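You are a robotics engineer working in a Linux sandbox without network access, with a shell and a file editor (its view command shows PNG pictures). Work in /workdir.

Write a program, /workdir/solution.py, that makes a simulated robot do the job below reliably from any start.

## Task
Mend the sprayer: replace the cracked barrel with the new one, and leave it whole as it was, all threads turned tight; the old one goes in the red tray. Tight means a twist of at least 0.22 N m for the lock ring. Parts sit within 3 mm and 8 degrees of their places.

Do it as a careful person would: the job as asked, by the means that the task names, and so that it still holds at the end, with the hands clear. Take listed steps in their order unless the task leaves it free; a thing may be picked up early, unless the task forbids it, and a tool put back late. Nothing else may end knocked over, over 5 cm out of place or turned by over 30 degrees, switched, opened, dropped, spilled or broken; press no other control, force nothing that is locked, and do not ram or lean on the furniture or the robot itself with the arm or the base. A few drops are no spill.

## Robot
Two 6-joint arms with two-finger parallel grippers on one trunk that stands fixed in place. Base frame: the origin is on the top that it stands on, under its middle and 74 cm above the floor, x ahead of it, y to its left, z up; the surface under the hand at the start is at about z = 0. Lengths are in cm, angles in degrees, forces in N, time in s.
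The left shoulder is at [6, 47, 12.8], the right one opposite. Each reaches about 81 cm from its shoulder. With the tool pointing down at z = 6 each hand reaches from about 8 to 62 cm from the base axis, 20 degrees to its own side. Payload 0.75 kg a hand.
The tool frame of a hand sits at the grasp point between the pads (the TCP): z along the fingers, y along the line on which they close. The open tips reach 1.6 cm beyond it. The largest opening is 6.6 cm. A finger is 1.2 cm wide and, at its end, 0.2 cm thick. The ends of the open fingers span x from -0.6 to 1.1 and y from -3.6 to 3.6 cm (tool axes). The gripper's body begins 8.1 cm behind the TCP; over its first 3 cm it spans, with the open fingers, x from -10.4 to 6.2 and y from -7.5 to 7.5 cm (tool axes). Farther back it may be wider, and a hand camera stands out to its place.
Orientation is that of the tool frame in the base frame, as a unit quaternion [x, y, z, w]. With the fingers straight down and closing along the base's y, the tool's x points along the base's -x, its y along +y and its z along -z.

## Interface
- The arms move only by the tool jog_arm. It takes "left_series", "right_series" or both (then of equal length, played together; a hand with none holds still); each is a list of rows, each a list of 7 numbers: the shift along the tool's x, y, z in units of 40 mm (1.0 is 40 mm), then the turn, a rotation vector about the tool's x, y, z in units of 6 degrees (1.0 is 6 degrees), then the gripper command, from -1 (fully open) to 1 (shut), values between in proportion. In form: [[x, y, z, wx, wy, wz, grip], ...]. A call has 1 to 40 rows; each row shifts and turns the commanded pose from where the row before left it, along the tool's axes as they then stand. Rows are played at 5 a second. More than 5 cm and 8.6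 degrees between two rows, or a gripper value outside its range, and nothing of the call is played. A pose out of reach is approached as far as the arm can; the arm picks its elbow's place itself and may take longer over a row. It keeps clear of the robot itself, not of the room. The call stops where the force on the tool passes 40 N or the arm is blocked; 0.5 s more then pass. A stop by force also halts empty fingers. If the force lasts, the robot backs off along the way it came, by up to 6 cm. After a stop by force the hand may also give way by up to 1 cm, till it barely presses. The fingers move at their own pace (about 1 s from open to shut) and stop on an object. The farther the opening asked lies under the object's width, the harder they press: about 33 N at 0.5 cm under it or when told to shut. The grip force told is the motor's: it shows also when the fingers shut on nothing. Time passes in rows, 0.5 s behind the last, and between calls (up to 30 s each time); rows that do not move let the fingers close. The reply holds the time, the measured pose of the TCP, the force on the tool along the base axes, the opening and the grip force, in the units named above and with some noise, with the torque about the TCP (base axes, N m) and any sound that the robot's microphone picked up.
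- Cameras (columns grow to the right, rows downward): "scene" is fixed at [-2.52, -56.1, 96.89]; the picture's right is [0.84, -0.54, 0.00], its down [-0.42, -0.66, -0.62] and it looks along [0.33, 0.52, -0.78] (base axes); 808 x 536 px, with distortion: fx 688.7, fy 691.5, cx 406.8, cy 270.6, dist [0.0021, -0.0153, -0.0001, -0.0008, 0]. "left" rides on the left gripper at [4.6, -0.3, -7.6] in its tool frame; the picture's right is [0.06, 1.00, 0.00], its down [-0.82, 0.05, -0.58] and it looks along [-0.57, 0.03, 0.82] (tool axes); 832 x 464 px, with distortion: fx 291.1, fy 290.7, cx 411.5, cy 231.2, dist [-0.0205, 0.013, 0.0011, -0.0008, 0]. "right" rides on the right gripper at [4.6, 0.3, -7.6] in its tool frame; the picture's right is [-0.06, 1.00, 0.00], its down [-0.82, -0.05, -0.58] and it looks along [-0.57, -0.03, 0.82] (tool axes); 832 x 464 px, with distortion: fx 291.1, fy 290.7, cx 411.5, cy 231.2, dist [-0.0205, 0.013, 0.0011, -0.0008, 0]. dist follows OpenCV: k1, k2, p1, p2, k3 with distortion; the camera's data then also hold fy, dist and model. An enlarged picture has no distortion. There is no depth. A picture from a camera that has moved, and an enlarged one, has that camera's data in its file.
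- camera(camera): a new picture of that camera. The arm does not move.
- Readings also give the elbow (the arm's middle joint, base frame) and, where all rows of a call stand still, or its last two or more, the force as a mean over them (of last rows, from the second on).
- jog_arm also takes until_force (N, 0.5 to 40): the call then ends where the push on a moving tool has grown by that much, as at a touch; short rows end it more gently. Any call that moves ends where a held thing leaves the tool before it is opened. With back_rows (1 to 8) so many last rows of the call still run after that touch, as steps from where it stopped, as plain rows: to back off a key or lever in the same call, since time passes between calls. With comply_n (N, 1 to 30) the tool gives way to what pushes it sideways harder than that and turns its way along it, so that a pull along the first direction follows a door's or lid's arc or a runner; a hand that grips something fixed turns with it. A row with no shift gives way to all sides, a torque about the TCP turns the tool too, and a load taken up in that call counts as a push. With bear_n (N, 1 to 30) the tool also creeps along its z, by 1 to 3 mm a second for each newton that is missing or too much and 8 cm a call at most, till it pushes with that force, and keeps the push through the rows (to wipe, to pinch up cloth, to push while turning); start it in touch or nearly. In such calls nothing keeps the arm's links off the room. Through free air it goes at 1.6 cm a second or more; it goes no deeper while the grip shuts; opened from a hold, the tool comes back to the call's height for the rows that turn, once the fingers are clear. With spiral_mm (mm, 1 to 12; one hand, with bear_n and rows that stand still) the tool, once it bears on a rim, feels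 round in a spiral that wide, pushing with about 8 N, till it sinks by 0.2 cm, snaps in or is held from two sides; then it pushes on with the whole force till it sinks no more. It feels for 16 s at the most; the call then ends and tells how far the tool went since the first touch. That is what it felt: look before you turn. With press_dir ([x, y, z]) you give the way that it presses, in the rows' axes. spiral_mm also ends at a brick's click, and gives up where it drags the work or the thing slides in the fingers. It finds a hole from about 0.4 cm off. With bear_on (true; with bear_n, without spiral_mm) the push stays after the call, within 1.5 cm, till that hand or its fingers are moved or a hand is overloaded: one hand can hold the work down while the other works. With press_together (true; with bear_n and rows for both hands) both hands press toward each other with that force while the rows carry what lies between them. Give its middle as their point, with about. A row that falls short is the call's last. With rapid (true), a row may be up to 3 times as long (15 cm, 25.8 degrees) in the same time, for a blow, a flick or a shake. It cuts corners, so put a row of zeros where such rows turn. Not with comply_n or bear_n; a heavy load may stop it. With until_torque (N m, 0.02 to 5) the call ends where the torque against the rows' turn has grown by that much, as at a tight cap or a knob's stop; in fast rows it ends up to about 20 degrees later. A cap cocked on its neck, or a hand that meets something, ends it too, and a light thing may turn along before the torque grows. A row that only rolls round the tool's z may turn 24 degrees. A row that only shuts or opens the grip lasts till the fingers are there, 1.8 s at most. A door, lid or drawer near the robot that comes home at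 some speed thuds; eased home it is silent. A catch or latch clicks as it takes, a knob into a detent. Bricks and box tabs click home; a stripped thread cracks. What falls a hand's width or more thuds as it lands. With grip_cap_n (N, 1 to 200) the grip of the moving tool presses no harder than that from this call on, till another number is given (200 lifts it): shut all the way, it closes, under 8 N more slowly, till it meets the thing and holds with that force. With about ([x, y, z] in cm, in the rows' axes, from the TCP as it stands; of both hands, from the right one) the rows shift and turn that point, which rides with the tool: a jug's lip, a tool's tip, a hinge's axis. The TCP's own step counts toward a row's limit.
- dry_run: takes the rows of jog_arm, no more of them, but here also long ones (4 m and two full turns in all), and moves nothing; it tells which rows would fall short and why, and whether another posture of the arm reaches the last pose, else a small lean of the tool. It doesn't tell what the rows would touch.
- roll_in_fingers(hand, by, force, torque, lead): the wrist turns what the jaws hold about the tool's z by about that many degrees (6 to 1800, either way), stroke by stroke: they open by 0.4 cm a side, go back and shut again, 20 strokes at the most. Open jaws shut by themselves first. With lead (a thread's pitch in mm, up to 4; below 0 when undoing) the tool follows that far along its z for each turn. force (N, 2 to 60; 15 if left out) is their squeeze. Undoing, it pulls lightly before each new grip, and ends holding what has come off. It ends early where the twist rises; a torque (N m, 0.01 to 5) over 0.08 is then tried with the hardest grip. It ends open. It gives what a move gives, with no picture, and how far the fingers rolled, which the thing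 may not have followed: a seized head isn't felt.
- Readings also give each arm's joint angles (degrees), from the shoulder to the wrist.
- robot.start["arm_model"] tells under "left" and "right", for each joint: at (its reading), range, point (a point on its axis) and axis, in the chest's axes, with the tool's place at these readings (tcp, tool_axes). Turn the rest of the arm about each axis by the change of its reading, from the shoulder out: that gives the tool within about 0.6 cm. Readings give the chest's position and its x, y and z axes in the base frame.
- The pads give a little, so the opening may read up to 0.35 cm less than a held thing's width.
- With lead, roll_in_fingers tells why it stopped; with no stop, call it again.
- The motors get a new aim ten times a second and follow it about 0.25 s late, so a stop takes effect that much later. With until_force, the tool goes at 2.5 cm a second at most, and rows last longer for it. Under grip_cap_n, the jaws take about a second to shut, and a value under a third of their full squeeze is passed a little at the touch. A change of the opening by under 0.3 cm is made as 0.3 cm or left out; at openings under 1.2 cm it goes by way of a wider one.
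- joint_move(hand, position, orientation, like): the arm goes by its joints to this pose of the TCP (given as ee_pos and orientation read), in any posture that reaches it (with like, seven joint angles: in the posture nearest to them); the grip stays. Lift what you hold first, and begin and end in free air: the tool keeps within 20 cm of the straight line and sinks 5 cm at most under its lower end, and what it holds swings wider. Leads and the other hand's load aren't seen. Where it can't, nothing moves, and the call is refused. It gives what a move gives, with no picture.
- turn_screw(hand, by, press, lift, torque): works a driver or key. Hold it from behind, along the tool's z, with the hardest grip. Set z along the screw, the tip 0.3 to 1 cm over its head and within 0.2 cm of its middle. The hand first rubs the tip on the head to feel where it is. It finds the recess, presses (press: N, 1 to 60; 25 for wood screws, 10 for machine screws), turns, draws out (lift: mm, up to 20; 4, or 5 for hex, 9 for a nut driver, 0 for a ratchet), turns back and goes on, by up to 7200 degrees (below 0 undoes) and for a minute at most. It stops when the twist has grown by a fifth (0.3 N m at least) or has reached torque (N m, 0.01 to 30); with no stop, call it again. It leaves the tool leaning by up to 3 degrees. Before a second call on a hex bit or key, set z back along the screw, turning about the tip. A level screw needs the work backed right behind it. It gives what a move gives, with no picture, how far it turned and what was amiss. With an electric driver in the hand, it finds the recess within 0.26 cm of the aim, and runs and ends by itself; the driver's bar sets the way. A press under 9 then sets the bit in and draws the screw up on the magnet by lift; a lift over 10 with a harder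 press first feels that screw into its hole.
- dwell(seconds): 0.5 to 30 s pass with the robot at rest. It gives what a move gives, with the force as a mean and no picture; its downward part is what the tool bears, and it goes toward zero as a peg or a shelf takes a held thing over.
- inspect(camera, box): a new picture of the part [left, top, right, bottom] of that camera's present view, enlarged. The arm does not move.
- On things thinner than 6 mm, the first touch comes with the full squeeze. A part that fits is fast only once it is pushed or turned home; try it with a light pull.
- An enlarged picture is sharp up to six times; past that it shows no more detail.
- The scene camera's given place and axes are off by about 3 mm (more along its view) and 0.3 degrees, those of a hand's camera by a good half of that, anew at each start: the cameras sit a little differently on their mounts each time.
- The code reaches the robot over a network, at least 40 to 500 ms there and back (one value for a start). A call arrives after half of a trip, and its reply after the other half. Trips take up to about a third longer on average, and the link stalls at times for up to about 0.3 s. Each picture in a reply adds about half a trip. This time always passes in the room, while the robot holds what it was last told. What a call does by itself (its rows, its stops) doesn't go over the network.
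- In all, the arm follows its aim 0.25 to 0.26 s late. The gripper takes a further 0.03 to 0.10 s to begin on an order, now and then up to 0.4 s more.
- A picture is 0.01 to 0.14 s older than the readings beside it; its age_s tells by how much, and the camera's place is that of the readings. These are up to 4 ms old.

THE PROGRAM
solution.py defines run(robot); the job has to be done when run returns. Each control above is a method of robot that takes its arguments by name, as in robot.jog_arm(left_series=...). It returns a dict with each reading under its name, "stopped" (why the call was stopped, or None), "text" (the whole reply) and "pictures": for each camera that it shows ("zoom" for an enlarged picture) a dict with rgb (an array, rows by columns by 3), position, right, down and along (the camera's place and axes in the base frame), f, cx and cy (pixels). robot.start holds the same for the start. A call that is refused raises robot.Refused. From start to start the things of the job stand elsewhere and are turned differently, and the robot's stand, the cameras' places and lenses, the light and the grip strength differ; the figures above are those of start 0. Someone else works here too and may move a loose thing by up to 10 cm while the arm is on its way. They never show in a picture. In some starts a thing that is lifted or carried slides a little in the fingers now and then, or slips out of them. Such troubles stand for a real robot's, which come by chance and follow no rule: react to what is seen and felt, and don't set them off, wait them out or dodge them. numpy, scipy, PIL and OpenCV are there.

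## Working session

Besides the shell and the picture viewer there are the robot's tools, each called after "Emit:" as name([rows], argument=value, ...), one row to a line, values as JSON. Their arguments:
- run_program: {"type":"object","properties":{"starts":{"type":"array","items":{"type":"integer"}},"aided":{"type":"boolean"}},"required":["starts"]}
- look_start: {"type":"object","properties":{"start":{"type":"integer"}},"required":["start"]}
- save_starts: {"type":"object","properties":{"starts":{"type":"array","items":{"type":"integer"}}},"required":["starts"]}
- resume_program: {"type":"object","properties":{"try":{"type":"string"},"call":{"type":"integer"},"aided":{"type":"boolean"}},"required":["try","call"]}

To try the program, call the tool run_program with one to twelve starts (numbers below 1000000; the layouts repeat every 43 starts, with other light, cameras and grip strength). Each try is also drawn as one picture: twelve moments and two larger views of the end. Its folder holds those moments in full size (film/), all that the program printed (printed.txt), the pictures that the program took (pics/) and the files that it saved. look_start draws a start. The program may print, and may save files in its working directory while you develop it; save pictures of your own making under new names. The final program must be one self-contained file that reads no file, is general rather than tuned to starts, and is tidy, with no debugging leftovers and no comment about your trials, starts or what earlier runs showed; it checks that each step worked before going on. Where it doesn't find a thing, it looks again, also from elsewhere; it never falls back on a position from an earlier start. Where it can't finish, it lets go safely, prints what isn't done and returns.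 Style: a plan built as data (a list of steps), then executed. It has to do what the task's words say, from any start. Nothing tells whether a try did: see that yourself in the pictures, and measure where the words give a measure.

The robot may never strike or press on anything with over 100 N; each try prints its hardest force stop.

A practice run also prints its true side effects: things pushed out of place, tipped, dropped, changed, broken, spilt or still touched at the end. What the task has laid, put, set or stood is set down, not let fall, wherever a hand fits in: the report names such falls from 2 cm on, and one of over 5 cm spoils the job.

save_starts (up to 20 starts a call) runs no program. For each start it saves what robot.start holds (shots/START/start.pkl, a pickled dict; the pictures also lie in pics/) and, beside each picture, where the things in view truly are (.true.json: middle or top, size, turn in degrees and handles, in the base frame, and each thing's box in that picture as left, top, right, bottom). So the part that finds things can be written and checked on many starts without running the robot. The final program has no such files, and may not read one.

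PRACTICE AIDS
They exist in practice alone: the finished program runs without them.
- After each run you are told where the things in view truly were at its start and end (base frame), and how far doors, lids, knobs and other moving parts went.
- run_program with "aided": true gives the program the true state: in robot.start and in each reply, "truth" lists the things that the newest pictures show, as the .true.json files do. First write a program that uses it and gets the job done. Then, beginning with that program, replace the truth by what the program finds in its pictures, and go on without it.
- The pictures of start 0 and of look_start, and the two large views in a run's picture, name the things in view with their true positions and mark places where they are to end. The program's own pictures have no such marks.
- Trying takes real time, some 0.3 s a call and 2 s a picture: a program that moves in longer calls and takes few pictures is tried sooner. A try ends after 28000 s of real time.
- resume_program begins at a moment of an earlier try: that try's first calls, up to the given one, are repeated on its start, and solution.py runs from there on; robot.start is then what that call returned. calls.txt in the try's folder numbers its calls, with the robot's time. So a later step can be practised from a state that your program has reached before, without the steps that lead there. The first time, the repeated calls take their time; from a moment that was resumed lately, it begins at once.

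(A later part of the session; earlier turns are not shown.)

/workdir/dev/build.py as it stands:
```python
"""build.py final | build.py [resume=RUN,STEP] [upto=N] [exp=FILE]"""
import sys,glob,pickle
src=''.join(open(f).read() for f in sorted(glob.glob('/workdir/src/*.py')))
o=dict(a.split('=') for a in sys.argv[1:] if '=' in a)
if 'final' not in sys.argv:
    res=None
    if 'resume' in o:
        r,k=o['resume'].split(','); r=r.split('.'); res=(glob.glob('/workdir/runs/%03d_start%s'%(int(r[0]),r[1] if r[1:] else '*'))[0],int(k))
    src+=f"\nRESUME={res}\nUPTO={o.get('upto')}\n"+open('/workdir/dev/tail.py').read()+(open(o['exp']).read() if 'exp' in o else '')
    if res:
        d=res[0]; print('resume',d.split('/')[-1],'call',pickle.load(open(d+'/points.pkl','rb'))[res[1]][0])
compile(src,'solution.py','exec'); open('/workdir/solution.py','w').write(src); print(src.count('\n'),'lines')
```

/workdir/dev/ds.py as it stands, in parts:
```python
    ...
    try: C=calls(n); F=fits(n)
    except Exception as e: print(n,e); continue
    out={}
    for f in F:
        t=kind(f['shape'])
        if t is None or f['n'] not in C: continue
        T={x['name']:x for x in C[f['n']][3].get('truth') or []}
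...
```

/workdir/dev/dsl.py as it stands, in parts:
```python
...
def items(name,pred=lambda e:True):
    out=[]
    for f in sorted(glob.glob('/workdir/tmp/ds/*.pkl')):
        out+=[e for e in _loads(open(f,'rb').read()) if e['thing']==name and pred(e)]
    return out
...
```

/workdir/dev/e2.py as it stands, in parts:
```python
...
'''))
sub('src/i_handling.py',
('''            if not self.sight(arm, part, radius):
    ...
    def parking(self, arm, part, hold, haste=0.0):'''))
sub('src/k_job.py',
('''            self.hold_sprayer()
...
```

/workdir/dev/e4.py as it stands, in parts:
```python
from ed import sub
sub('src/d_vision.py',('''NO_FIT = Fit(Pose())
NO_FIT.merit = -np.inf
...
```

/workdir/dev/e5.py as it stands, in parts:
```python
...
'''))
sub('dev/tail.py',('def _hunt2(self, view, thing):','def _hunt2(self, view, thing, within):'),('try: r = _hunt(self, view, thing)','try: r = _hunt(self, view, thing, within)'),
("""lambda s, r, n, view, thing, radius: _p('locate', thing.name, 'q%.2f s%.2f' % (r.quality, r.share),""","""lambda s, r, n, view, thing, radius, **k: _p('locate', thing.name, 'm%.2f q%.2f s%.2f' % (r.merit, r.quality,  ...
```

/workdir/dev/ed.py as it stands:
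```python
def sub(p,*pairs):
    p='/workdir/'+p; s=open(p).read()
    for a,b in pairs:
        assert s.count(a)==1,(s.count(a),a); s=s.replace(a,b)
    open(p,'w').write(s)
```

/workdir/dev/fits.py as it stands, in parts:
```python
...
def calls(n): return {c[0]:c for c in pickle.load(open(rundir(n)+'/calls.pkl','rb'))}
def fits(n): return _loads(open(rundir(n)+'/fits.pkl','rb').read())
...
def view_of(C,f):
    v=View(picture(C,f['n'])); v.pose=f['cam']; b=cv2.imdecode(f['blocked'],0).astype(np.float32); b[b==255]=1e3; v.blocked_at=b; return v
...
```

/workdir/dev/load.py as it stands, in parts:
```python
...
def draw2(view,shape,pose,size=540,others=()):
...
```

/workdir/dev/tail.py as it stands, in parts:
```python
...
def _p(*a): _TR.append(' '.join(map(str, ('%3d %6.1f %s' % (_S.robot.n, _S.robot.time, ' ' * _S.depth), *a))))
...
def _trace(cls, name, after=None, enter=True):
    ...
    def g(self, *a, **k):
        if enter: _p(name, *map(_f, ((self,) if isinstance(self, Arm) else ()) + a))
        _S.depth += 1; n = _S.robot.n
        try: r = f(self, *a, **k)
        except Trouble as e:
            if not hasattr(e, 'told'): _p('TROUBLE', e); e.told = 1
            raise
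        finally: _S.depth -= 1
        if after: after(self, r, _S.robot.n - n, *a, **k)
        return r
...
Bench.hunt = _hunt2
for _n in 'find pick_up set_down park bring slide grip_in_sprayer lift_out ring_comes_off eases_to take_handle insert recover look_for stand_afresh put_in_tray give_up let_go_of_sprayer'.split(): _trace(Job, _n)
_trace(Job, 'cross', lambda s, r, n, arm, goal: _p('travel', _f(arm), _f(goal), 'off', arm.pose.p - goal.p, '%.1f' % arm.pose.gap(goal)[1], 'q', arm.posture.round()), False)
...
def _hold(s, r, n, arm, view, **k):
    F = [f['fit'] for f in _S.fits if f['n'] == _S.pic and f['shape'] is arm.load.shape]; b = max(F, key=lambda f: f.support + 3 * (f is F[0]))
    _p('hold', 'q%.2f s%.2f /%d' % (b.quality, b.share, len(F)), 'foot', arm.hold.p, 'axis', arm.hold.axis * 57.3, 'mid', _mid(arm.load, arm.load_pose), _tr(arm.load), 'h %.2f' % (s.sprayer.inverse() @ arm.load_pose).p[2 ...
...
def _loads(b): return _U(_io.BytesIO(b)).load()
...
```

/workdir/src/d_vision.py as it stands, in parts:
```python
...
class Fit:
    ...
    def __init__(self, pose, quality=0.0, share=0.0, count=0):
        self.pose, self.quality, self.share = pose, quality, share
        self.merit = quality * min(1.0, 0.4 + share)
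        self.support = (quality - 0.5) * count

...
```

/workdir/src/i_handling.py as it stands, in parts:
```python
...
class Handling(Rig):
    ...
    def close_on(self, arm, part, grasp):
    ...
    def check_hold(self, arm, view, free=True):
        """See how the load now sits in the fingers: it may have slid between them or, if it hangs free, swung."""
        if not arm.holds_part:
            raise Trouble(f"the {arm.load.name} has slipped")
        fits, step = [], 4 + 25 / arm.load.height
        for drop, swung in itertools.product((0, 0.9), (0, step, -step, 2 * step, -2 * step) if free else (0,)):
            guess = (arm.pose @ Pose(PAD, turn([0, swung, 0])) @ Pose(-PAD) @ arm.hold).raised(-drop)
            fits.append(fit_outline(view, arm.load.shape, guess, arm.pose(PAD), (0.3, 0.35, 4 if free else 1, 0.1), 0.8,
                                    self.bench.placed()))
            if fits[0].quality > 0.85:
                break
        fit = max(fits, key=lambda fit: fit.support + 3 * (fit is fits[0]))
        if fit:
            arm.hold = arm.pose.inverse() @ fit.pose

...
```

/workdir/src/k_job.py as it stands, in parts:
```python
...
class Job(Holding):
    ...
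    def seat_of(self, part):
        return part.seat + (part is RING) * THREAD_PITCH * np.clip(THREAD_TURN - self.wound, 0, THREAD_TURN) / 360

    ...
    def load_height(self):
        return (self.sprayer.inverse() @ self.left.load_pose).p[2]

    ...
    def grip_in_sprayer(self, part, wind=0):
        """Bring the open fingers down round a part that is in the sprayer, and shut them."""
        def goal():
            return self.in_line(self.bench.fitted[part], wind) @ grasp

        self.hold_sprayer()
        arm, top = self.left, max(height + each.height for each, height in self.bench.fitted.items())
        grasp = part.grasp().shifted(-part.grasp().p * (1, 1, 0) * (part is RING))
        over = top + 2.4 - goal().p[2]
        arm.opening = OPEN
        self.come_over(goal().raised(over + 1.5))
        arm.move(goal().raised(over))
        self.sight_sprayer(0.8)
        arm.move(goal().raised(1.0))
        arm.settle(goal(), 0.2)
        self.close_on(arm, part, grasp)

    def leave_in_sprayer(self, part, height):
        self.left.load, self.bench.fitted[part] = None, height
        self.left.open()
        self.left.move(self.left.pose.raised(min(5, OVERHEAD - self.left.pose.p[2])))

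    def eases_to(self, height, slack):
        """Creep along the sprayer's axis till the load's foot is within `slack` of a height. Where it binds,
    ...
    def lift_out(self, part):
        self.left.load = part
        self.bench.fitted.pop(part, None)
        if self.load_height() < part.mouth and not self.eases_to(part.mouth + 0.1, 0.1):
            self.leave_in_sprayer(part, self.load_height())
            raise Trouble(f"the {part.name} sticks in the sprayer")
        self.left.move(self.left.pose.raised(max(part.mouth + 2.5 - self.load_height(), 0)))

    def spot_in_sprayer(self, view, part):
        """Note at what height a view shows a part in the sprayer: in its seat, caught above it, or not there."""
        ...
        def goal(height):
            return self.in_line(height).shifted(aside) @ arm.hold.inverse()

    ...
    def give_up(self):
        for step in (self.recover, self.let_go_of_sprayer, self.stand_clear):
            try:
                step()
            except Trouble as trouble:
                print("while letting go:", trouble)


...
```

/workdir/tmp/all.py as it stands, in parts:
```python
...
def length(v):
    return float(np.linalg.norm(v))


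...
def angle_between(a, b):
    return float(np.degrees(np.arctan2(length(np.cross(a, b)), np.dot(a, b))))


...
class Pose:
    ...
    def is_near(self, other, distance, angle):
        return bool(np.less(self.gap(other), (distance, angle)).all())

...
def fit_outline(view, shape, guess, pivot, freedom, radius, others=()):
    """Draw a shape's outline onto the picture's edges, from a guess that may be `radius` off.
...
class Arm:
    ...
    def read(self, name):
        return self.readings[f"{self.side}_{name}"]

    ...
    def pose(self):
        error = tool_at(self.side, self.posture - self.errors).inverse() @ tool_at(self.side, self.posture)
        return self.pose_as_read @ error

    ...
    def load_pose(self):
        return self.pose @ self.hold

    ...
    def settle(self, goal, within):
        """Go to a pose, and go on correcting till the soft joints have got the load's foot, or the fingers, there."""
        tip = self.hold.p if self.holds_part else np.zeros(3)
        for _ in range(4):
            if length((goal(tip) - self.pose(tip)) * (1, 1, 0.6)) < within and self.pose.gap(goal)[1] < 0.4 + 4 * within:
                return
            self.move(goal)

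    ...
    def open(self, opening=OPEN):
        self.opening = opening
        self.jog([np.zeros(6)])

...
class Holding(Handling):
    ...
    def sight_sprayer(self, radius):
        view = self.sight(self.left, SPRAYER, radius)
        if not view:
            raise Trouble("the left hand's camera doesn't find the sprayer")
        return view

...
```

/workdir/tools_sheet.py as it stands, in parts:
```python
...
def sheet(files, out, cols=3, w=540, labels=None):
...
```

```bash
cd /workdir/dev; cat > r25.py <<'E'
"""refit recorded hold fits with present code. r25.py RUN.START calls"""
from fits import *
n=sys.argv[1]; ks=[int(a) for a in sys.argv[2:]]; C=calls(n); ims=[];labels=[]
for f in fits(n):
    if f['n'] in ks and len(f['shape'])<12:
        v=view_of(C,f); r=fit_outline(v,f['shape'],f['guess'],*f['args'],f['others']); o=f['fit']
        print(f['n'],'guess t%.0f'%f['guess'].tilt,'| old q%.2f s%.2f sup %.1f t%.1f z%.2f'%(o.quality,o.share,o.support,o.pose.tilt,o.pose.p[2]),'| new q%.2f s%.2f sup %.1f n%d t%.1f'%(r.quality,r.share,r.support,r.support/(r.quality-.5+1e-9),r.pose.tilt),r.pose.p)
        ims.append(draw2(v,f['shape'],r.pose,330,f['others'])); labels.append('%d q%.2f'%(f['n'],r.quality))
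sheet(ims,'/workdir/tmp/a.png',min(len(ims),5),330,labels)
E
python3 r25.py 24.46 255 257;python3 r25.py 24.47 258 260; cat ../tmp/r24_1.txt
```

```text
255 guess t2 | old q0.83 s0.70 sup 28.8 t1.7 z20.14 | new q0.83 s0.70 sup 29.0 n87 t1.7 [21.61  9.27 20.15]
255 guess t7 | old q0.83 s0.70 sup 28.9 t1.7 z20.14 | new q0.83 s0.70 sup 29.0 n87 t1.7 [21.61  9.27 20.14]
255 guess t7 | old q0.87 s0.70 sup 32.8 t1.6 z20.17 | new q0.88 s0.70 sup 33.0 n87 t1.6 [21.62  9.27 20.16]
255 guess t14 | old q0.40 s0.75 sup -10.2 t14.6 z20.37 | new q0.41 s0.72 sup -8.3 n97 t13.4 [21.61 10.83 20.33]
255 guess t13 | old q0.97 s0.70 sup 30.8 t16.3 z21.02 | new q0.97 s0.70 sup 30.8 n65 t16.3 [22.48  7.43 21.02]
255 guess t2 | old q0.81 s0.71 sup 28.0 t1.8 z20.09 | new q0.83 s0.70 sup 29.0 n87 t1.8 [21.62  9.27 20.09]
255 guess t7 | old q0.83 s0.71 sup 30.0 t1.9 z20.07 | new q0.82 s0.71 sup 29.2 n90 t1.9 [21.62  9.27 20.07]
255 guess t7 | old q0.95 s0.71 sup 32.3 t15.9 z20.94 | new q0.95 s0.71 sup 32.3 n71 t15.9 [22.71  7.58 20.94]
255 guess t14 | old q0.43 s0.75 sup -6.6 t14.0 z20.30 | new q0.42 s0.74 sup -7.6 n99 t13.3 [21.64 10.79 20.21]
255 guess t13 | old q0.93 s0.68 sup 29.9 t16.1 z20.94 | new q0.93 s0.68 sup 29.9 n69 t16.1 [22.78  7.62 20.94]
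257 guess t0 | old q0.83 s0.68 sup 28.1 t0.4 z19.66 | new q0.85 s0.68 sup 30.0 n85 t0.3 [21.52  9.43 19.65]
257 guess t7 | old q0.81 s0.68 sup 26.9 t0.4 z19.64 | new q0.85 s0.68 sup 29.9 n85 t0.3 [21.52  9.43 19.64]
257 guess t7 | old q0.84 s0.68 sup 29.5 t0.3 z19.67 | new q0.85 s0.68 sup 30.0 n85 t0.2 [21.52  9.43 19.67]
257 guess t14 | old q0.42 s0.72 sup -7.8 t12.8 z19.77 | new q0.43 s0.75 sup -7.3 n100 t11.5 [21.52 10.9  19.73]
257 guess t14 | old q0.99 s0.70 sup 32.1 t17.3 z20.53 | new q0.99 s0.70 sup 32.1 n64 t17.3 [22.48  7.62 20.53]
257 guess t0 | old q0.82 s0.69 sup 28.0 t0.4 z19.62 | new q0.82 s0.69 sup 27.9 n87 t0.3 [21.52  9.43 19.63]
257 guess t7 | old q0.79 s0.69 sup 25.8 t0.6 z19.60 | new q0.81 s0.69 sup 26.8 n87 t0.5 [21.52  9.43 19.6 ]
257 guess t7 | old q0.65 s0.63 sup 10.2 t6.8 z19.82 | new q0.83 s0.68 sup 28.8 n85 t0.3 [21.53  9.42 19.62]
257 guess t14 | old q0.42 s0.73 sup -7.3 t12.6 z19.69 | new q0.43 s0.75 sup -6.8 n101 t11.8 [21.51 10.91 19.68]
257 guess t14 | old q0.98 s0.67 sup 32.4 t17.2 z20.52 | new q0.92 s0.68 sup 29.3 n68 t16.6 [22.77  7.88 20.45]
258 guess t2 | old q0.96 s0.70 sup 40.1 t1.4 z21.00 | new q0.97 s0.70 sup 41.3 n87 t1.5 [14.18  6.46 21.  ]
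260 guess t0 | old q0.82 s0.67 sup 27.2 t0.6 z19.57 | new q0.85 s0.67 sup 29.5 n83 t0.5 [14.45  6.46 19.57]
260 guess t7 | old q0.82 s0.69 sup 27.6 t0.6 z19.56 | new q0.86 s0.67 sup 30.4 n83 t0.6 [14.45  6.47 19.57]
260 guess t7 | old q0.84 s0.70 sup 29.8 t0.4 z19.60 | new q0.85 s0.67 sup 29.4 n83 t0.5 [14.45  6.46 19.57]
260 guess t14 | old q0.40 s0.75 sup -9.7 t13.5 z19.67 | new q0.38 s0.77 sup -11.7 n101 t12.9 [14.88  8.04 19.67]
260 guess t14 | old q0.94 s0.71 sup 30.5 t15.9 z20.33 | new q0.94 s0.71 sup 30.5 n68 t15.9 [14.92  4.61 20.33]
260 guess t0 | old q0.83 s0.70 sup 29.7 t0.6 z19.55 | new q0.85 s0.70 sup 30.9 n88 t0.5 [14.45  6.46 19.55]
260 guess t7 | old q0.82 s0.71 sup 28.6 t0.7 z19.54 | new q0.85 s0.70 sup 30.9 n88 t0.6 [14.45  6.47 19.55]
260 guess t7 | old q0.66 s0.62 sup 10.4 t6.8 z19.77 | new q0.92 s0.69 sup 35.0 n83 t0.4 [14.46  6.41 19.58]
260 guess t14 | old q0.41 s0.75 sup -9.2 t14.0 z19.63 | new q0.39 s0.76 sup -11.0 n100 t13.1 [14.84  8.04 19.59]
260 guess t14 | old q0.91 s0.69 sup 28.2 t15.8 z20.29 | new q0.91 s0.69 sup 28.2 n68 t15.8 [15.08  4.65 20.29]
```

View /workdir/tmp/a.png

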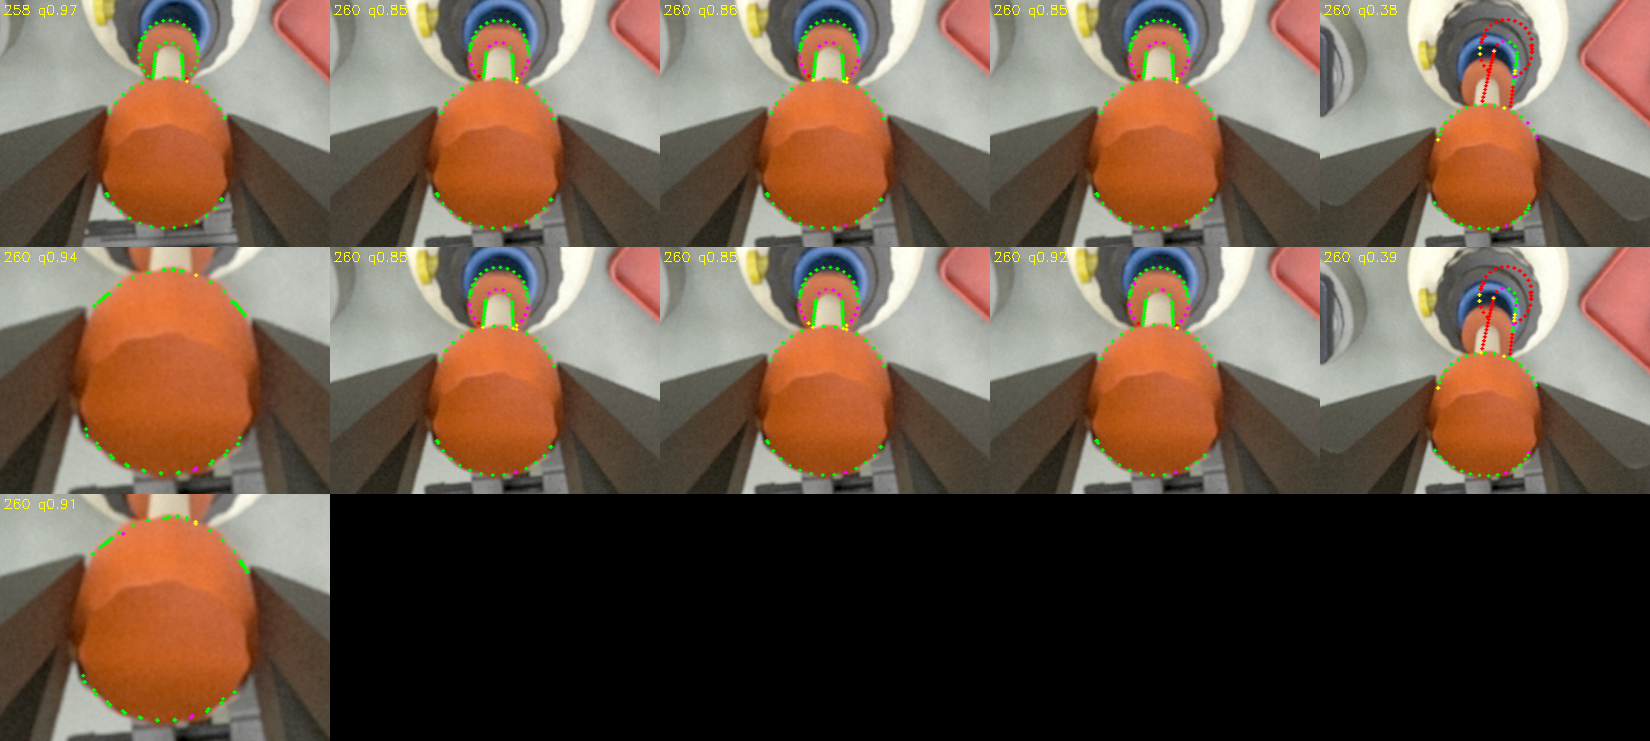

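```bash
cd /workdir/dev; cat ../tmp/r24_1.txt; grep -h -H "  hold q\| hold q" ../runs/0{19,20,21,22,23,24}_*/trace.txt | awk '{ if ($0 ~ / t([5-9]|[1-9][0-9]+) h /) print }' | cut -c9-200; grep -h " hold q" ../runs/0{19,20,21,22,23,24}_*/trace.txt | wc -l; ps aux | grep r24 | head
```

```text
019_start4/trace.txt:266  410.2  hold q0.63 s0.88 /10 foot [-0.85  0.47 11.21] axis [  6.74  -2.79 -56.83] mid [13.39  6.27 22.86] TRUE [13.6, 7.2, 23.0] y-28 t5 h 17.62
019_start4/trace.txt:275  420.3  hold q0.62 s0.91 /10 foot [ 0.28  0.18 11.48] axis [ -0.05  -0.8  -57.29] mid [13.09  6.92 20.78] TRUE [13.5, 7.4, 21.1] y-29 t7 h 15.57
019_start4/trace.txt:319  469.2  hold q0.64 s0.90 /10 foot [ 0.13  0.07 11.45] axis [  0.87  -0.24 -57.29] mid [12.51  6.72 20.76] TRUE [13.0, 7.2, 21.1] y-28 t7 h 15.63
021_start17/trace.txt: 27   57.3    hold q0.84 s0.64 /10 foot [5.54 0.05 2.86] axis [-53.94  -0.11 -19.33] mid [30.73 19.01  9.48] TRUE [31.1, 18.5, 9.2] y-110 t6 h 4.07
023_start16/trace.txt:222  413.9    hold q1.00 s0.75 /1 foot [ 0.61 -0.05  0.13] axis [-33.41   0.02  46.55] mid [46.29 34.89  7.67] TRUE [46.0, 36.0, 7.6] y180 t90 h 7.88
023_start17/trace.txt: 27   56.0    hold q0.82 s0.61 /10 foot [5.53 0.07 2.98] axis [-53.76  -0.18 -19.84] mid [30.64 19.01  9.42] TRUE [31.0, 18.5, 9.1] y-109 t7 h 4.02
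023_start18/trace.txt:214  379.6   hold q0.88 s0.74 /1 foot [-0.1   0.04  1.92] axis [  2.29   0.39 -57.25] mid [14.92  3.3  22.27] TRUE [13.9, 2.9, 22.0] y-119 t8 h 20.91
023_start49/trace.txt:126  269.2   hold q0.79 s0.78 /10 foot [-0.09  0.01  1.94] axis [  1.15   0.95 -57.28] mid [29.8  56.46  5.06] TRUE [29.8, 56.9, 5.0] y13 t5 h 4.32
023_start53/trace.txt:217  386.3    hold q0.82 s0.82 /10 foot [ 0.87 -0.03  0.22] axis [-41.01  -0.19  40.02] mid [29.91 38.45  6.98] TRUE [29.6, 39.8, 6.7] y1 t93 h 6.78
023_start53/trace.txt:242  430.2    hold q0.92 s0.76 /1 foot [ 0.92 -0.04  0.18] axis [-34.13   0.04  46.03] mid [30.54 38.93  7.25] TRUE [30.3, 39.8, 7.2] y173 t88 h 7.31
023_start53/trace.txt:260  461.9    hold q0.74 s0.74 /10 foot [-0.74  0.11  0.33] axis [45.95  0.03 34.23] mid [30.08 39.23  6.9 ] TRUE [29.8, 39.9, 7.2] y154 t91 h 7.02
023_start53/trace.txt:278  487.0    hold q0.79 s0.72 /10 foot [-0.91  0.09  0.5 ] axis [45.49  0.03 34.85] mid [30.19 39.1   6.57] TRUE [29.9, 39.8, 6.9] y154 t91 h 6.70
023_start53/trace.txt:296  512.3    hold q0.73 s0.73 /10 foot [-0.88  0.09  0.53] axis [45.41  0.   34.95] mid [30.09 39.06  6.35] TRUE [29.8, 39.7, 6.7] y154 t91 h 6.49
023_start53/trace.txt:314  537.4    hold q0.73 s0.76 /10 foot [-0.8   0.13  0.37] axis [45.24 -0.02 35.16] mid [29.79 39.14  6.51] TRUE [29.6, 39.8, 6.9] y154 t91 h 6.66
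024_start46/trace.txt:276  527.0    hold q1.00 s0.71 /1 foot [-1.73 -0.11  7.95] axis [ 16.24   0.35 -54.95] mid [ 6.26 14.85  7.98] TRUE [5.9, 15.7, 7.7] y-103 t18 h 3.53
024_start47/trace.txt:280  540.0    hold q1.00 s0.72 /1 foot [-1.62  0.08  8.15] axis [ 14.78  -0.58 -55.36] mid [22.01 22.96  8.48] TRUE [21.7, 24.1, 8.3] y-49 t18 h 4.04
024_start48/trace.txt: 24   57.8    hold q0.89 s0.62 /1 foot [ 5.67 -0.02  2.59] axis [-54.77  -0.08 -16.85] mid [ 8.03 17.05 10.85] TRUE [7.6, 17.1, 10.7] y-99 t5 h 5.57
024_start60/trace.txt: 24   59.4    hold q0.85 s0.59 /1 foot [5.7  0.06 2.68] axis [-54.3   -0.14 -18.3 ] mid [29.94 19.07  9.59] TRUE [30.4, 18.6, 9.4] y-104 t5 h 4.16
638
agent     8495  0.0  0.0   4320  2676 ?        S    11:13   0:00 grep r24
```

```bash
cd /workdir/dev; python3 - <<'E'
from ed import sub
sub('src/d_vision.py',("(quality - 0.5) * count","(quality - 0.3) * count"))
sub('src/i_handling.py',("""        fit = max(fits, key=lambda fit: fit.support + 3 * (fit is fits[0]))
""","""        fit = max(fits, key=lambda fit: fit.support - 0.6 * angle_between(fit.pose.axis, arm.load_pose.axis))
"""))
sub('src/k_job.py',("""        arm.settle(goal(), 0.2)
        self.close_on(arm, part, grasp)
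""","""        arm.settle(goal(), 0.2)
        height = self.bench.fitted.pop(part)  # if the fingers miss it, it has to be looked for
        self.close_on(arm, part, grasp)
        self.bench.fitted[part] = height
"""),("""            self.leave_in_sprayer(part, self.load_height())
            raise Trouble""","""            self.eases_to(self.seat_of(part), 0.55)
            self.leave_in_sprayer(part, self.load_height())
            self.spot_in_sprayer(self.sight_sprayer(1.5), part)
            raise Trouble"""),
("""            except Trouble as trouble:
                print(f"{name}: {trouble}")""","""            except Exception as trouble:
                print(f"{name}: {trouble}")"""),
("""            except Trouble as trouble:
                print("while""","""            except Exception as trouble:
                print("while"""))
sub('dev/tail.py',("""        except Trouble as e:
            if not hasattr(e, 'told'): _p('TROUBLE', e); e.told = 1
""","""        except Exception as e:
            if not hasattr(e, 'told'):
                _p('TROUBLE', e); e.told = 1
                if not isinstance(e, Trouble): print('BUG', _tb.format_exc())
"""),("for _n in 'find pick_up","for _n in 'survey remove discard install tighten unscrew keep_in_tray put_sprayer_back hold_sprayer take_for find pick_up"),
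("b = max(F, key=lambda f: f.support + 3 * (f is F[0]))","b = min(F, key=lambda f: length(f.pose.p - arm.load_pose.p))"))
E
sleep 120; cat ../tmp/r24_1.txt; ps aux | grep r24 | head -1
```

```text
{'new barrel': '14/14', 'lock ring': '15/15', 'plunger': '13/13', 'dosing cup': '11/11'}
agent     8515  0.0  0.0   4320  2600 ?        S    11:16   0:00 grep r24
```

```bash
cd /workdir/dev; cat > r26.py <<'E'
"""old vs new choice among recorded hold fits"""
from fits import *
import collections
for d in sorted(glob.glob('/workdir/runs/02[1-4]_*')):
    try: F=_loads(open(d+'/fits.pkl','rb').read())
    except Exception as e: print(d,e); continue
    G=collections.defaultdict(list)
    for f in F:
        if f.get('args') and f['args'][2]==0.8 and f['args'][1][0]==0.3 and f['args'][1][2]==4: G[f['n']].append(f)
    C=None
    for n,g in G.items():
        if len(g)<10: continue
        fs=[f['fit'] for f in g]; ax=g[0]['guess'].axis
        cnt=[f.support/(f.quality-.5) if abs(f.quality-.5)>1e-6 else 0 for f in fs]
        a=np.argmax([f.support+3*(k==0) for k,f in enumerate(fs)]); b=np.argmax([(f.quality-.3)*c-.6*angle_between(f.pose.axis,ax) for f,c in zip(fs,cnt)])
        if not fs[a].pose.is_near(fs[b].pose,.2,2):
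            C=C or {c[0]:c for c in pickle.load(open(d+'/calls.pkl','rb'))}
            p=fs[b].pose.p; T=min(C[n][3]['truth'],key=lambda t:length(np.array(t['centre'])-p-(0,0,3)))
            print(d[-11:],n,T['name'],'true t',T.get('tilt'),'| old q%.2f t%.1f z%.2f'%(fs[a].quality,fs[a].pose.tilt,fs[a].pose.p[2]),'| new q%.2f t%.1f z%.2f'%(fs[b].quality,fs[b].pose.tilt,fs[b].pose.p[2]), 'guess t%.1f z%.2f'%(g[0]['guess'].tilt,g[0]['guess'].p[2]),T['centre'][2])
E
python3 r26.py; python3 build.py
```

```text
/workdir/runs/021_start0 name '_loads' is not defined
/workdir/runs/021_start1 name '_loads' is not defined
/workdir/runs/021_start11 name '_loads' is not defined
/workdir/runs/021_start12 name '_loads' is not defined
/workdir/runs/021_start13 name '_loads' is not defined
/workdir/runs/021_start15 name '_loads' is not defined
/workdir/runs/021_start17 name '_loads' is not defined
/workdir/runs/021_start2 name '_loads' is not defined
/workdir/runs/021_start3 name '_loads' is not defined
/workdir/runs/021_start4 name '_loads' is not defined
/workdir/runs/021_start5 name '_loads' is not defined
/workdir/runs/021_start9 name '_loads' is not defined
/workdir/runs/022_start4 name '_loads' is not defined
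/workdir/runs/023_start12 name '_loads' is not defined
/workdir/runs/023_start14 name '_loads' is not defined
/workdir/runs/023_start15 name '_loads' is not defined
/workdir/runs/023_start16 name '_loads' is not defined
/workdir/runs/023_start17 name '_loads' is not defined
/workdir/runs/023_start18 name '_loads' is not defined
/workdir/runs/023_start19 name '_loads' is not defined
/workdir/runs/023_start4 name '_loads' is not defined
/workdir/runs/023_start49 name '_loads' is not defined
/workdir/runs/023_start50 name '_loads' is not defined
/workdir/runs/023_start51 name '_loads' is not defined
/workdir/runs/023_start53 name '_loads' is not defined
/workdir/runs/024_start16 name '_loads' is not defined
/workdir/runs/024_start44 name '_loads' is not defined
/workdir/runs/024_start45 name '_loads' is not defined
/workdir/runs/024_start46 name '_loads' is not defined
/workdir/runs/024_start47 name '_loads' is not defined
/workdir/runs/024_start48 name '_loads' is not defined
/workdir/runs/024_start50 name '_loads' is not defined
/workdir/runs/024_start51 name '_loads' is not defined
/workdir/runs/024_start53 name '_loads' is not defined
/workdir/runs/024_start55 name '_loads' is not defined
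/workdir/runs/024_start58 name '_loads' is not defined
/workdir/runs/024_start60 name '_loads' is not defined
2088 lines
```

```bash
cd /workdir/dev; sed -i "s/^    try: F=.*/    try: F=fits(d.split('\/')[-1].replace('_start','.'))/" r26.py; python3 r26.py; du -sh /workdir/runs; df -h /workdir | tail -1
```

```text
4.2G	/workdir/runs
/dev/vda        252G  6.7G   75G   9% /Traceback (most recent call last):
  File "/workdir/dev/r26.py", line 18, in <module>
    p=fs[b].pose.p; T=min(C[n][3]['truth'],key=lambda t:length(np.array(t['centre'])-p-(0,0,3)))
                      ~~~^^^^^^^^^^^^^^^^^^^^^^^^^^^^^^^^^^^^^^^^^^^^^^^^^^^^^^^^^^^^^^^^^^^^^^^
  File "/workdir/dev/r26.py", line 18, in <lambda>
    p=fs[b].pose.p; T=min(C[n][3]['truth'],key=lambda t:length(np.array(t['centre'])-p-(0,0,3)))
                                                                        ~^^^^^^^^^^
KeyError: 'centre'
```

```bash
cd /workdir/dev; sed -i "s/T=min(C\[n\]\[3\]\['truth'\],/T=min([t for t in C[n][3]['truth'] if 'centre' in t],/" r26.py; python3 r26.py
```

```text
023_start17 127 lock ring true t 2 | old q0.82 t1.7 z3.87 | new q0.84 t0.6 z3.86 guess t2.0 z3.93 5.0
023_start53 260 lock ring true t 91 | old q0.74 t92.0 z6.95 | new q0.76 t93.6 z6.74 guess t90.4 z7.07 7.2
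024_start46 257 pump plunger true t 1 | old q0.98 t17.2 z20.52 | new q0.84 t0.3 z19.67 guess t0.2 z19.63 24.4
024_start47 260 pump plunger true t 1 | old q0.94 t15.9 z20.33 | new q0.83 t0.6 z19.55 guess t0.4 z19.63 24.4
```

Emit:
run_program(starts=[58,47,46,50,52,54,56,57,59,61,62,43], aided=true)

```text
start 58: the program ran to its end; ended at 579 s after 315 calls; force stops 0; side effects: none; picture: runs/025_start58/film.png
truly, at the start (base frame, cm): hand sprayer middle [17.6, -1.2, 7.9], turned -19.0 degrees; barrel middle [8.0, -15.1, 5.3], turned 177.0 degrees; dosing cup middle [17.5, -1.2, 18.5], turned -19.0 degrees; lock ring middle [17.5, -1.2, 15.9], turned -19.0 degrees; scrap top [24.8, 22.2, 0.4], turned -73.0 degrees; trap bucket middle [24.4, -50.0, 4.3], turned -90.0 degrees; leaflet middle [48.1, 10.9, 13.3], turned -93.0 degrees; leaflet middle [51.5, -50.0, 13.3], turned -90.0 degrees; red tray middle [24.8, 22.2, 1.2], turned -73.0 degrees; trap roof middle [33.4, -35.0, 0.9], turned -90.0 degrees; trap funnel middle [17.9, -35.0, 2.2], turned -90.0 degrees
truly, at the end (base frame, cm): hand sprayer middle [19.8, -1.4, 7.9], turned -21.0 degrees; dosing cup middle [19.7, -1.3, 18.5], turned -23.0 degrees; lock ring middle [19.7, -1.4, 15.9], turned -55.0 degrees; cracked barrel middle [25.0, 21.9, 5.7], turned 33.0 degrees; scrap top [24.8, 22.2, 0.4], turned -73.0 degrees; trap bucket middle [24.4, -50.0, 4.3], turned -90.0 degrees; leaflet middle [51.5, -50.0, 13.3], turned -90.0 degrees; trap funnel middle [17.9, -35.0, 2.2], turned -90.0 degrees; trap roof middle [33.4, -35.0, 0.9], turned -90.0 degrees; lure basket middle [18.9, -67.5, 2.2], turned -90.0 degrees; red tray middle [24.8, 22.2, 1.2], turned -73.0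 degrees

start 47: the program ran to its end; ended at 619 s after 317 calls; force stops 0; side effects: none; picture: runs/025_start47/film.png
truly, at the start (base frame, cm): hand sprayer middle [23.2, -13.6, 7.9], turned -69.0 degrees; barrel middle [37.1, -16.9, 5.3], turned -42.0 degrees; dosing cup middle [23.1, -13.5, 18.5], turned -69.0 degrees; lock ring middle [23.1, -13.5, 15.9], turned -69.0 degrees; scrap top [31.7, 7.3, 0.4], turned -112.0 degrees; trap funnel middle [27.9, -50.0, 2.2], turned -90.0 degrees; trap roof middle [43.4, -50.0, 0.9], turned -90.0 degrees; trap bucket middle [34.4, -65.0, 4.3], turned -90.0 degrees; leaflet middle [59.3, -11.5, 13.3], turned -90.0 degrees; leaflet middle [61.5, -65.0, 13.3], turned -90.0 degrees
truly, at the end (base frame, cm): hand sprayer middle [23.4, -13.2, 7.9], turned -70.0 degrees; dosing cup middle [23.3, -13.0, 18.5], turned -71.0 degrees; lock ring middle [23.3, -13.0, 15.9], turned -90.0 degrees; cracked barrel middle [31.9, 7.4, 5.7], turned -37.0 degrees; scrap top [31.7, 7.3, 0.4], turned -112.0 degrees; trap funnel middle [27.9, -50.0, 2.2], turned -90.0 degrees; trap bucket middle [34.4, -65.0, 4.3], turned -90.0 degrees; trap roof middle [43.4, -50.0, 0.9], turned -90.0 degrees; leaflet middle [61.5, -65.0, 13.3], turned -90.0 degrees
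put on the lock ring: the lock ring isn't where it was

start 46: the program ran to its end; ended at 597 s after 311 calls; force stops 0; side effects: none; picture: runs/025_start46/film.png
truly, at the start (base frame, cm): hand sprayer middle [34.5, -6.0, 7.9], turned -83.0 degrees; barrel middle [20.7, -16.7, 5.3], turned -68.0 degrees; dosing cup middle [34.5, -5.8, 18.5], turned -83.0 degrees; lock ring middle [34.5, -5.8, 15.9], turned -83.0 degrees; scrap top [32.7, 18.4, 0.4], turned -116.0 degrees; leaflet middle [58.8, -8.2, 13.3], turned -82.0 degrees; trap funnel middle [27.9, -40.0, 2.2], turned -90.0 degrees; red tray middle [32.7, 18.4, 1.2], turned -116.0 degrees; leaflet middle [62.5, 51.0, 69.3], turned -90.0 degrees
truly, at the end (base frame, cm): hand sprayer middle [34.5, -6.1, 7.9], turned -83.0 degrees; dosing cup middle [34.5, -5.9, 18.5], turned -81.0 degrees; lock ring middle [34.5, -5.9, 15.9], turned -96.0 degrees; cracked barrel middle [33.0, 18.4, 5.7], turned -71.0 degrees; scrap top [32.7, 18.4, 0.4], turned -116.0 degrees; trap bucket middle [34.4, -55.0, 4.3], turned -90.0 degrees; trap funnel middle [27.9, -40.0, 2.2], turned -90.0 degrees; trap roof middle [43.4, -40.0, 0.9], turned -90.0 degrees; lure basket middle [28.9, -72.5, 2.2], turned -90.0 degrees; leaflet middle [61.5, -55.0, 13.3], turned -90.0 degrees; red tray middle [32.7, 18.4, 1.2], turned -116.0 degrees

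start 50: the program ran to its end; ended at 553 s after 303 calls; force stops 0; side effects: none; picture: runs/025_start50/film.png
truly, at the start (base frame, cm): hand sprayer middle [22.7, 3.0, 7.9], turned -89.0 degrees; barrel middle [33.2, 7.6, 5.3], turned 112.0 degrees; dosing cup middle [22.7, 3.1, 18.5], turned -89.0 degrees; lock ring middle [22.7, 3.1, 15.9], turned -89.0 degrees; scrap top [33.4, 33.0, 0.4], turned -55.0 degrees; trap bucket middle [29.4, -40.0, 4.3], turned -90.0 degrees; lure basket middle [23.9, -57.5, 2.2], turned -90.0 degrees; red tray middle [33.4, 33.0, 1.2], turned -55.0 degrees; leaflet middle [56.5, -40.0, 13.3], turned -90.0 degrees; leaflet middle [55.6, 21.2, 13.3], turned -92.0 degrees; trap funnel middle [22.9, -25.0, 2.2], turned -90.0 degrees; trap roof middle [38.4, -25.0, 0.9], turned -90.0 degrees
truly, at the end (base frame, cm): hand sprayer middle [22.7, 2.7, 7.9], turned -89.0 degrees; dosing cup middle [22.7, 2.8, 18.5], turned -89.0 degrees; lock ring middle [22.7, 2.8, 15.9], turned -106.0 degrees; cracked barrel middle [33.3, 33.1, 5.7], turned -40.0 degrees; scrap top [33.4, 33.0, 0.4], turned -55.0 degrees; trap bucket middle [29.4, -40.0, 4.3], turned -90.0 degrees; lure basket middle [23.9, -57.5, 2.2], turned -90.0 degrees; red tray middle [33.4, 33.0, 1.2], turned -55.0 degrees; leaflet middle [56.5, -40.0, 13.3], turned -90.0 degrees; trap funnel middle [22.9, -25.0, 2.2], turned -90.0 degrees; trap roof middle [38.4, -25.0, 0.9], turned -90.0 degrees; leaflet middle [55.6, 21.2, 13.3], turned -92.0 degrees

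start 52: the program ran to its end; ended at 619 s after 305 calls; force stops 0; side effects: none; picture: runs/025_start52/film.png
truly, at the start (base frame, cm): hand sprayer middle [27.7, 5.6, 7.9], turned -98.0 degrees; barrel middle [45.1, -4.1, 5.3], turned 31.0 degrees; dosing cup middle [27.7, 5.8, 18.5], turned -98.0 degrees; lock ring middle [27.7, 5.8, 15.9], turned -98.0 degrees; scrap top [35.2, 31.0, 0.4], turned -90.0 degrees; trap bucket middle [34.4, -45.0, 4.3], turned -90.0 degrees; red tray middle [35.2, 31.0, 1.2], turned -90.0 degrees; lure basket middle [28.9, -62.5, 2.2], turned -90.0 degrees; trap funnel middle [27.9, -30.0, 2.2], turned -90.0 degrees; trap roof middle [43.4, -30.0, 0.9], turned -90.0 degrees; leaflet middle [61.5, -45.0, 13.3], turned -90.0 degrees; leaflet middle [60.4, 10.5, 13.3], turned -88.0 degrees
truly, at the end (base frame, cm): hand sprayer middle [28.0, 5.4, 7.9], turned -99.0 degrees; dosing cup middle [28.0, 5.5, 18.5], turned -99.0 degrees; lock ring middle [28.0, 5.5, 15.9], turned -129.0 degrees; cracked barrel middle [35.4, 31.0, 5.7], turned -45.0 degrees; scrap top [35.2, 31.0, 0.4], turned -90.0 degrees; trap bucket middle [34.4, -45.0, 4.3], turned -90.0 degrees; lure basket middle [28.9, -62.5, 2.2], turned -90.0 degrees; trap funnel middle [27.9, -30.0, 2.2], turned -90.0 degrees; red tray middle [35.2, 31.0, 1.2], turned -90.0 degrees; trap roof middle [43.4, -30.0, 0.9], turned -90.0 degrees; leaflet middle [61.5, -45.0, 13.3], turned -90.0 degrees

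start 54: the program ran to its end; ended at 626 s after 353 calls; force stops 0; side effects: none; picture: runs/025_start54/film.png
truly, at the start (base frame, cm): hand sprayer middle [20.2, -18.5, 7.9], turned -77.0 degrees; barrel middle [26.1, -34.0, 5.3], turned 24.0 degrees; dosing cup middle [20.2, -18.3, 18.5], turned -77.0 degrees; lock ring middle [20.2, -18.3, 15.9], turned -77.0 degrees; scrap top [32.6, 5.6, 0.4], turned -84.0 degrees; trap funnel middle [22.9, -45.0, 2.2], turned -90.0 degrees; trap roof middle [38.4, -45.0, 0.9], turned -90.0 degrees; trap bucket middle [29.4, -60.0, 4.3], turned -90.0 degrees; leaflet middle [56.5, -60.0, 13.3], turned -90.0 degrees
truly, at the end (base frame, cm): hand sprayer middle [20.7, -18.9, 7.9], turned -78.0 degrees; dosing cup middle [20.7, -18.8, 18.5], turned -78.0 degrees; lock ring middle [20.7, -18.8, 15.9], turned -109.0 degrees; cracked barrel middle [32.6, 5.7, 5.7], turned -38.0 degrees; scrap top [32.6, 5.6, 0.4], turned -84.0 degrees; trap funnel middle [22.9, -45.0, 2.2], turned -90.0 degrees; trap bucket middle [29.4, -60.0, 4.3], turned -90.0 degrees; trap roof middle [38.4, -45.0, 0.9], turned -90.0 degrees; leaflet middle [56.5, -60.0, 13.3], turned -90.0 degrees; lure basket middle [23.9, -77.5, 2.2], turned -90.0 degrees

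start 56: the program ran to its end; ended at 566 s after 302 calls; force stops 0; side effects: none; picture: runs/025_start56/film.png
truly, at the start (base frame, cm): hand sprayer middle [28.3, 10.2, 7.9], turned -99.0 degrees; barrel middle [28.9, -13.5, 5.3], turned -73.0 degrees; dosing cup middle [28.3, 10.3, 18.5], turned -99.0 degrees; lock ring middle [28.3, 10.3, 15.9], turned -99.0 degrees; scrap top [27.5, 31.4, 0.4], turned -123.0 degrees; trap bucket middle [34.4, -40.0, 4.3], turned -90.0 degrees; lure basket middle [28.9, -57.5, 2.2], turned -90.0 degrees; red tray middle [27.5, 31.4, 1.2], turned -123.0 degrees; trap funnel middle [27.9, -25.0, 2.2], turned -90.0 degrees; leaflet middle [61.5, -40.0, 13.3], turned -90.0 degrees; trap roof middle [43.4, -25.0, 0.9], turned -90.0 degrees; leaflet middle [59.4, 4.6, 13.3], turned -89.0 degrees
truly, at the end (base frame, cm): hand sprayer middle [28.7, 9.1, 7.9], turned -100.0 degrees; dosing cup middle [28.7, 9.2, 18.5], turned -100.0 degrees; lock ring middle [28.7, 9.2, 15.9], turned -113.0 degrees; cracked barrel middle [26.5, 32.3, 5.7], turned -79.0 degrees; scrap top [27.5, 31.4, 0.4], turned -123.0 degrees; trap bucket middle [34.4, -40.0, 4.3], turned -90.0 degrees; lure basket middle [28.9, -57.5, 2.2], turned -90.0 degrees; red tray middle [27.5, 31.4, 1.2], turned -123.0 degrees; trap funnel middle [27.9, -25.0, 2.2], turned -90.0 degrees; leaflet middle [61.5, -40.0, 13.3], turned -90.0 degrees; trap roof middle [43.4, -25.0, 0.9], turned -90.0 degrees

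start 57: the program ran to its end; ended at 700 s after 347 calls; force stops 0; side effects: none; picture: runs/025_start57/film.png
truly, at the start (base frame, cm): hand sprayer middle [27.3, -1.8, 7.9], turned -97.0 degrees; barrel middle [4.3, -9.9, 5.3], turned 109.0 degrees; dosing cup middle [27.3, -1.7, 18.5], turned -97.0 degrees; lock ring middle [27.3, -1.7, 15.9], turned -97.0 degrees; scrap top [17.9, 24.6, 0.4], turned -102.0 degrees; trap bucket middle [24.4, -50.0, 4.3], turned -90.0 degrees; leaflet middle [51.5, -50.0, 13.3], turned -90.0 degrees; leaflet middle [48.7, -0.8, 13.3], turned -93.0 degrees; trap roof middle [33.4, -35.0, 0.9], turned -90.0 degrees; trap funnel middle [17.9, -35.0, 2.2], turned -90.0 degrees; red tray middle [17.9, 24.6, 1.2], turned -102.0 degrees
truly, at the end (base frame, cm): hand sprayer middle [28.1, -0.5, 7.9], turned -94.0 degrees; dosing cup middle [28.1, -0.3, 18.5], turned -103.0 degrees; lock ring middle [28.1, -0.4, 15.9], turned -133.0 degrees; cracked barrel middle [18.0, 24.5, 5.7], turned -86.0 degrees; scrap top [17.9, 24.6, 0.4], turned -102.0 degrees; trap bucket middle [24.4, -50.0, 4.3], turned -90.0 degrees; leaflet middle [51.5, -50.0, 13.3], turned -90.0 degrees; trap funnel middle [17.9, -35.0, 2.2], turned -90.0 degrees; trap roof middle [33.4, -35.0, 0.9], turned -90.0 degrees; lure basket middle [18.9, -67.5, 2.2], turned -90.0 degrees; red tray middle [17.9, 24.6, 1.2], turned -102.0 degrees
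put on the dosing cup: the dosing cup isn't in its seat

start 59: the program ran to its end; ended at 670 s after 303 calls; force stops 0; side effects: none; picture: runs/025_start59/film.png
truly, at the start (base frame, cm): hand sprayer middle [35.1, 7.8, 7.9], turned -136.0 degrees; barrel middle [30.3, -9.3, 5.8], turned 89.0 degrees; dosing cup middle [35.2, 7.9, 18.5], turned -136.0 degrees; lock ring middle [35.2, 7.9, 15.9], turned -136.0 degrees; scrap top [26.6, 27.8, 0.4], turned -89.0 degrees; trap bucket middle [34.4, -45.0, 4.3], turned -90.0 degrees; lure basket middle [28.9, -62.5, 2.2], turned -90.0 degrees; trap funnel middle [27.9, -30.0, 2.2], turned -90.0 degrees; red tray middle [26.6, 27.8, 1.2], turned -89.0 degrees; trap roof middle [43.4, -30.0, 0.9], turned -90.0 degrees; leaflet middle [61.5, -45.0, 13.3], turned -90.0 degrees; leaflet middle [59.2, 8.6, 13.3], turned -92.0 degrees
truly, at the end (base frame, cm): hand sprayer middle [35.8, 7.6, 7.9], turned -136.0 degrees; dosing cup middle [35.9, 7.8, 18.5], turned -136.0 degrees; lock ring middle [35.9, 7.7, 15.9], turned -166.0 degrees; cracked barrel middle [26.7, 27.7, 5.7], turned -133.0 degrees; scrap top [26.6, 27.8, 0.4], turned -89.0 degrees; trap bucket middle [34.4, -45.0, 4.3], turned -90.0 degrees; lure basket middle [28.9, -62.5, 2.2], turned -90.0 degrees; trap funnel middle [27.9, -30.0, 2.2], turned -90.0 degrees; red tray middle [26.6, 27.8, 1.2], turned -89.0 degrees; trap roof middle [43.4, -30.0, 0.9], turned -90.0 degrees; leaflet middle [61.5, -45.0, 13.3], turned -90.0 degrees

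start 61: the program ran to its end; ended at 568 s after 309 calls; force stops 0; side effects: none; picture: runs/025_start61/film.png
truly, at the start (base frame, cm): hand sprayer middle [30.2, -5.1, 7.9], turned -98.0 degrees; barrel middle [35.1, -21.7, 5.3], turned -139.0 degrees; dosing cup middle [30.2, -5.0, 18.5], turned -98.0 degrees; lock ring middle [30.2, -5.0, 15.9], turned -98.0 degrees; scrap top [20.3, 15.9, 0.4], turned -81.0 degrees; trap funnel middle [22.9, -35.0, 2.2], turned -90.0 degrees; trap roof middle [38.4, -35.0, 0.9], turned -90.0 degrees; leaflet middle [53.2, 2.2, 13.3], turned -85.0 degrees; leaflet middle [57.5, 56.0, 69.3], turned -90.0 degrees; trap bucket middle [29.4, -50.0, 4.3], turned -90.0 degrees
truly, at the end (base frame, cm): hand sprayer middle [29.5, -5.4, 7.9], turned -96.0 degrees; dosing cup middle [29.5, -5.2, 18.5], turned -101.0 degrees; lock ring middle [29.6, -5.2, 15.9], turned -130.0 degrees; cracked barrel middle [20.0, 17.3, 5.7], turned -66.0 degrees; scrap top [20.3, 15.9, 0.4], turned -81.0 degrees; trap bucket middle [29.4, -50.0, 4.3], turned -90.0 degrees; trap funnel middle [22.9, -35.0, 2.2], turned -90.0 degrees; trap roof middle [38.4, -35.0, 0.9], turned -90.0 degrees; leaflet middle [56.5, -50.0, 13.3], turned -90.0 degrees; lure basket middle [23.9, -67.5, 2.2], turned -90.0 degrees; leaflet middle [57.5, 56.0, 69.3], turned -90.0 degrees

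start 62: the program ran to its end; ended at 542 s after 307 calls; force stops 0; side effects: none; picture: runs/025_start62/film.png
truly, at the start (base frame, cm): hand sprayer middle [31.2, 5.1, 7.9], turned -98.0 degrees; barrel middle [17.9, 2.3, 5.3], turned 142.0 degrees; dosing cup middle [31.2, 5.3, 18.5], turned -98.0 degrees; lock ring middle [31.2, 5.3, 15.9], turned -98.0 degrees; scrap top [23.8, 30.5, 0.4], turned -106.0 degrees; trap bucket middle [24.4, -45.0, 4.3], turned -90.0 degrees; leaflet middle [51.5, -45.0, 13.3], turned -90.0 degrees; red tray middle [23.8, 30.5, 1.2], turned -106.0 degrees; leaflet middle [50.3, 7.4, 13.3], turned -93.0 degrees; trap roof middle [33.4, -30.0, 0.9], turned -90.0 degrees; trap funnel middle [17.9, -30.0, 2.2], turned -90.0 degrees
truly, at the end (base frame, cm): hand sprayer middle [31.0, 5.6, 7.9], turned -97.0 degrees; dosing cup middle [31.0, 5.7, 18.5], turned -97.0 degrees; lock ring middle [31.0, 5.7, 15.9], turned -116.0 degrees; cracked barrel middle [23.7, 30.6, 5.7], turned -91.0 degrees; scrap top [23.8, 30.5, 0.4], turned -106.0 degrees; trap bucket middle [24.4, -45.0, 4.3], turned -90.0 degrees; leaflet middle [51.5, -45.0, 13.3], turned -90.0 degrees; trap funnel middle [17.9, -30.0, 2.2], turned -90.0 degrees; red tray middle [23.8, 30.5, 1.2], turned -106.0 degrees; trap roof middle [33.4, -30.0, 0.9], turned -90.0 degrees; leaflet middle [52.5, 61.0, 69.3], turned -90.0 degrees

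start 43: the program ran to its end; ended at 564 s after 309 calls; force stops 0; side effects: none; picture: runs/025_start43/film.png
truly, at the start (base frame, cm): hand sprayer middle [31.4, 7.7, 7.9], turned -76.0 degrees; barrel middle [23.5, -10.9, 5.3], turned 38.0 degrees; dosing cup middle [31.4, 7.8, 18.5], turned -76.0 degrees; lock ring middle [31.4, 7.8, 15.9], turned -76.0 degrees; scrap top [37.3, 30.0, 0.4], turned -123.0 degrees; trap bucket middle [34.4, -40.0, 4.3], turned -90.0 degrees; lure basket middle [28.9, -57.5, 2.2], turned -90.0 degrees; red tray middle [37.3, 30.0, 1.2], turned -123.0 degrees; trap funnel middle [27.9, -25.0, 2.2], turned -90.0 degrees; leaflet middle [61.5, -40.0, 13.3], turned -90.0 degrees; trap roof middle [43.4, -25.0, 0.9], turned -90.0 degrees; leaflet middle [60.1, 5.3, 13.3], turned -91.0 degrees
truly, at the end (base frame, cm): hand sprayer middle [31.3, 8.0, 7.9], turned -75.0 degrees; dosing cup middle [31.3, 8.0, 18.5], turned -75.0 degrees; lock ring middle [31.2, 8.1, 15.9], turned -78.0 degrees; cracked barrel middle [34.3, 32.0, 5.7], turned -50.0 degrees; trap bucket middle [34.4, -40.0, 4.3], turned -90.0 degrees; lure basket middle [28.9, -57.5, 2.2], turned -90.0 degrees; red tray middle [37.3, 30.0, 1.2], turned -123.0 degrees; trap funnel middle [27.9, -25.0, 2.2], turned -90.0 degrees; leaflet middle [61.5, -40.0, 13.3], turned -90.0 degrees; trap roof middle [43.4, -25.0, 0.9], turned -90.0 degrees
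```

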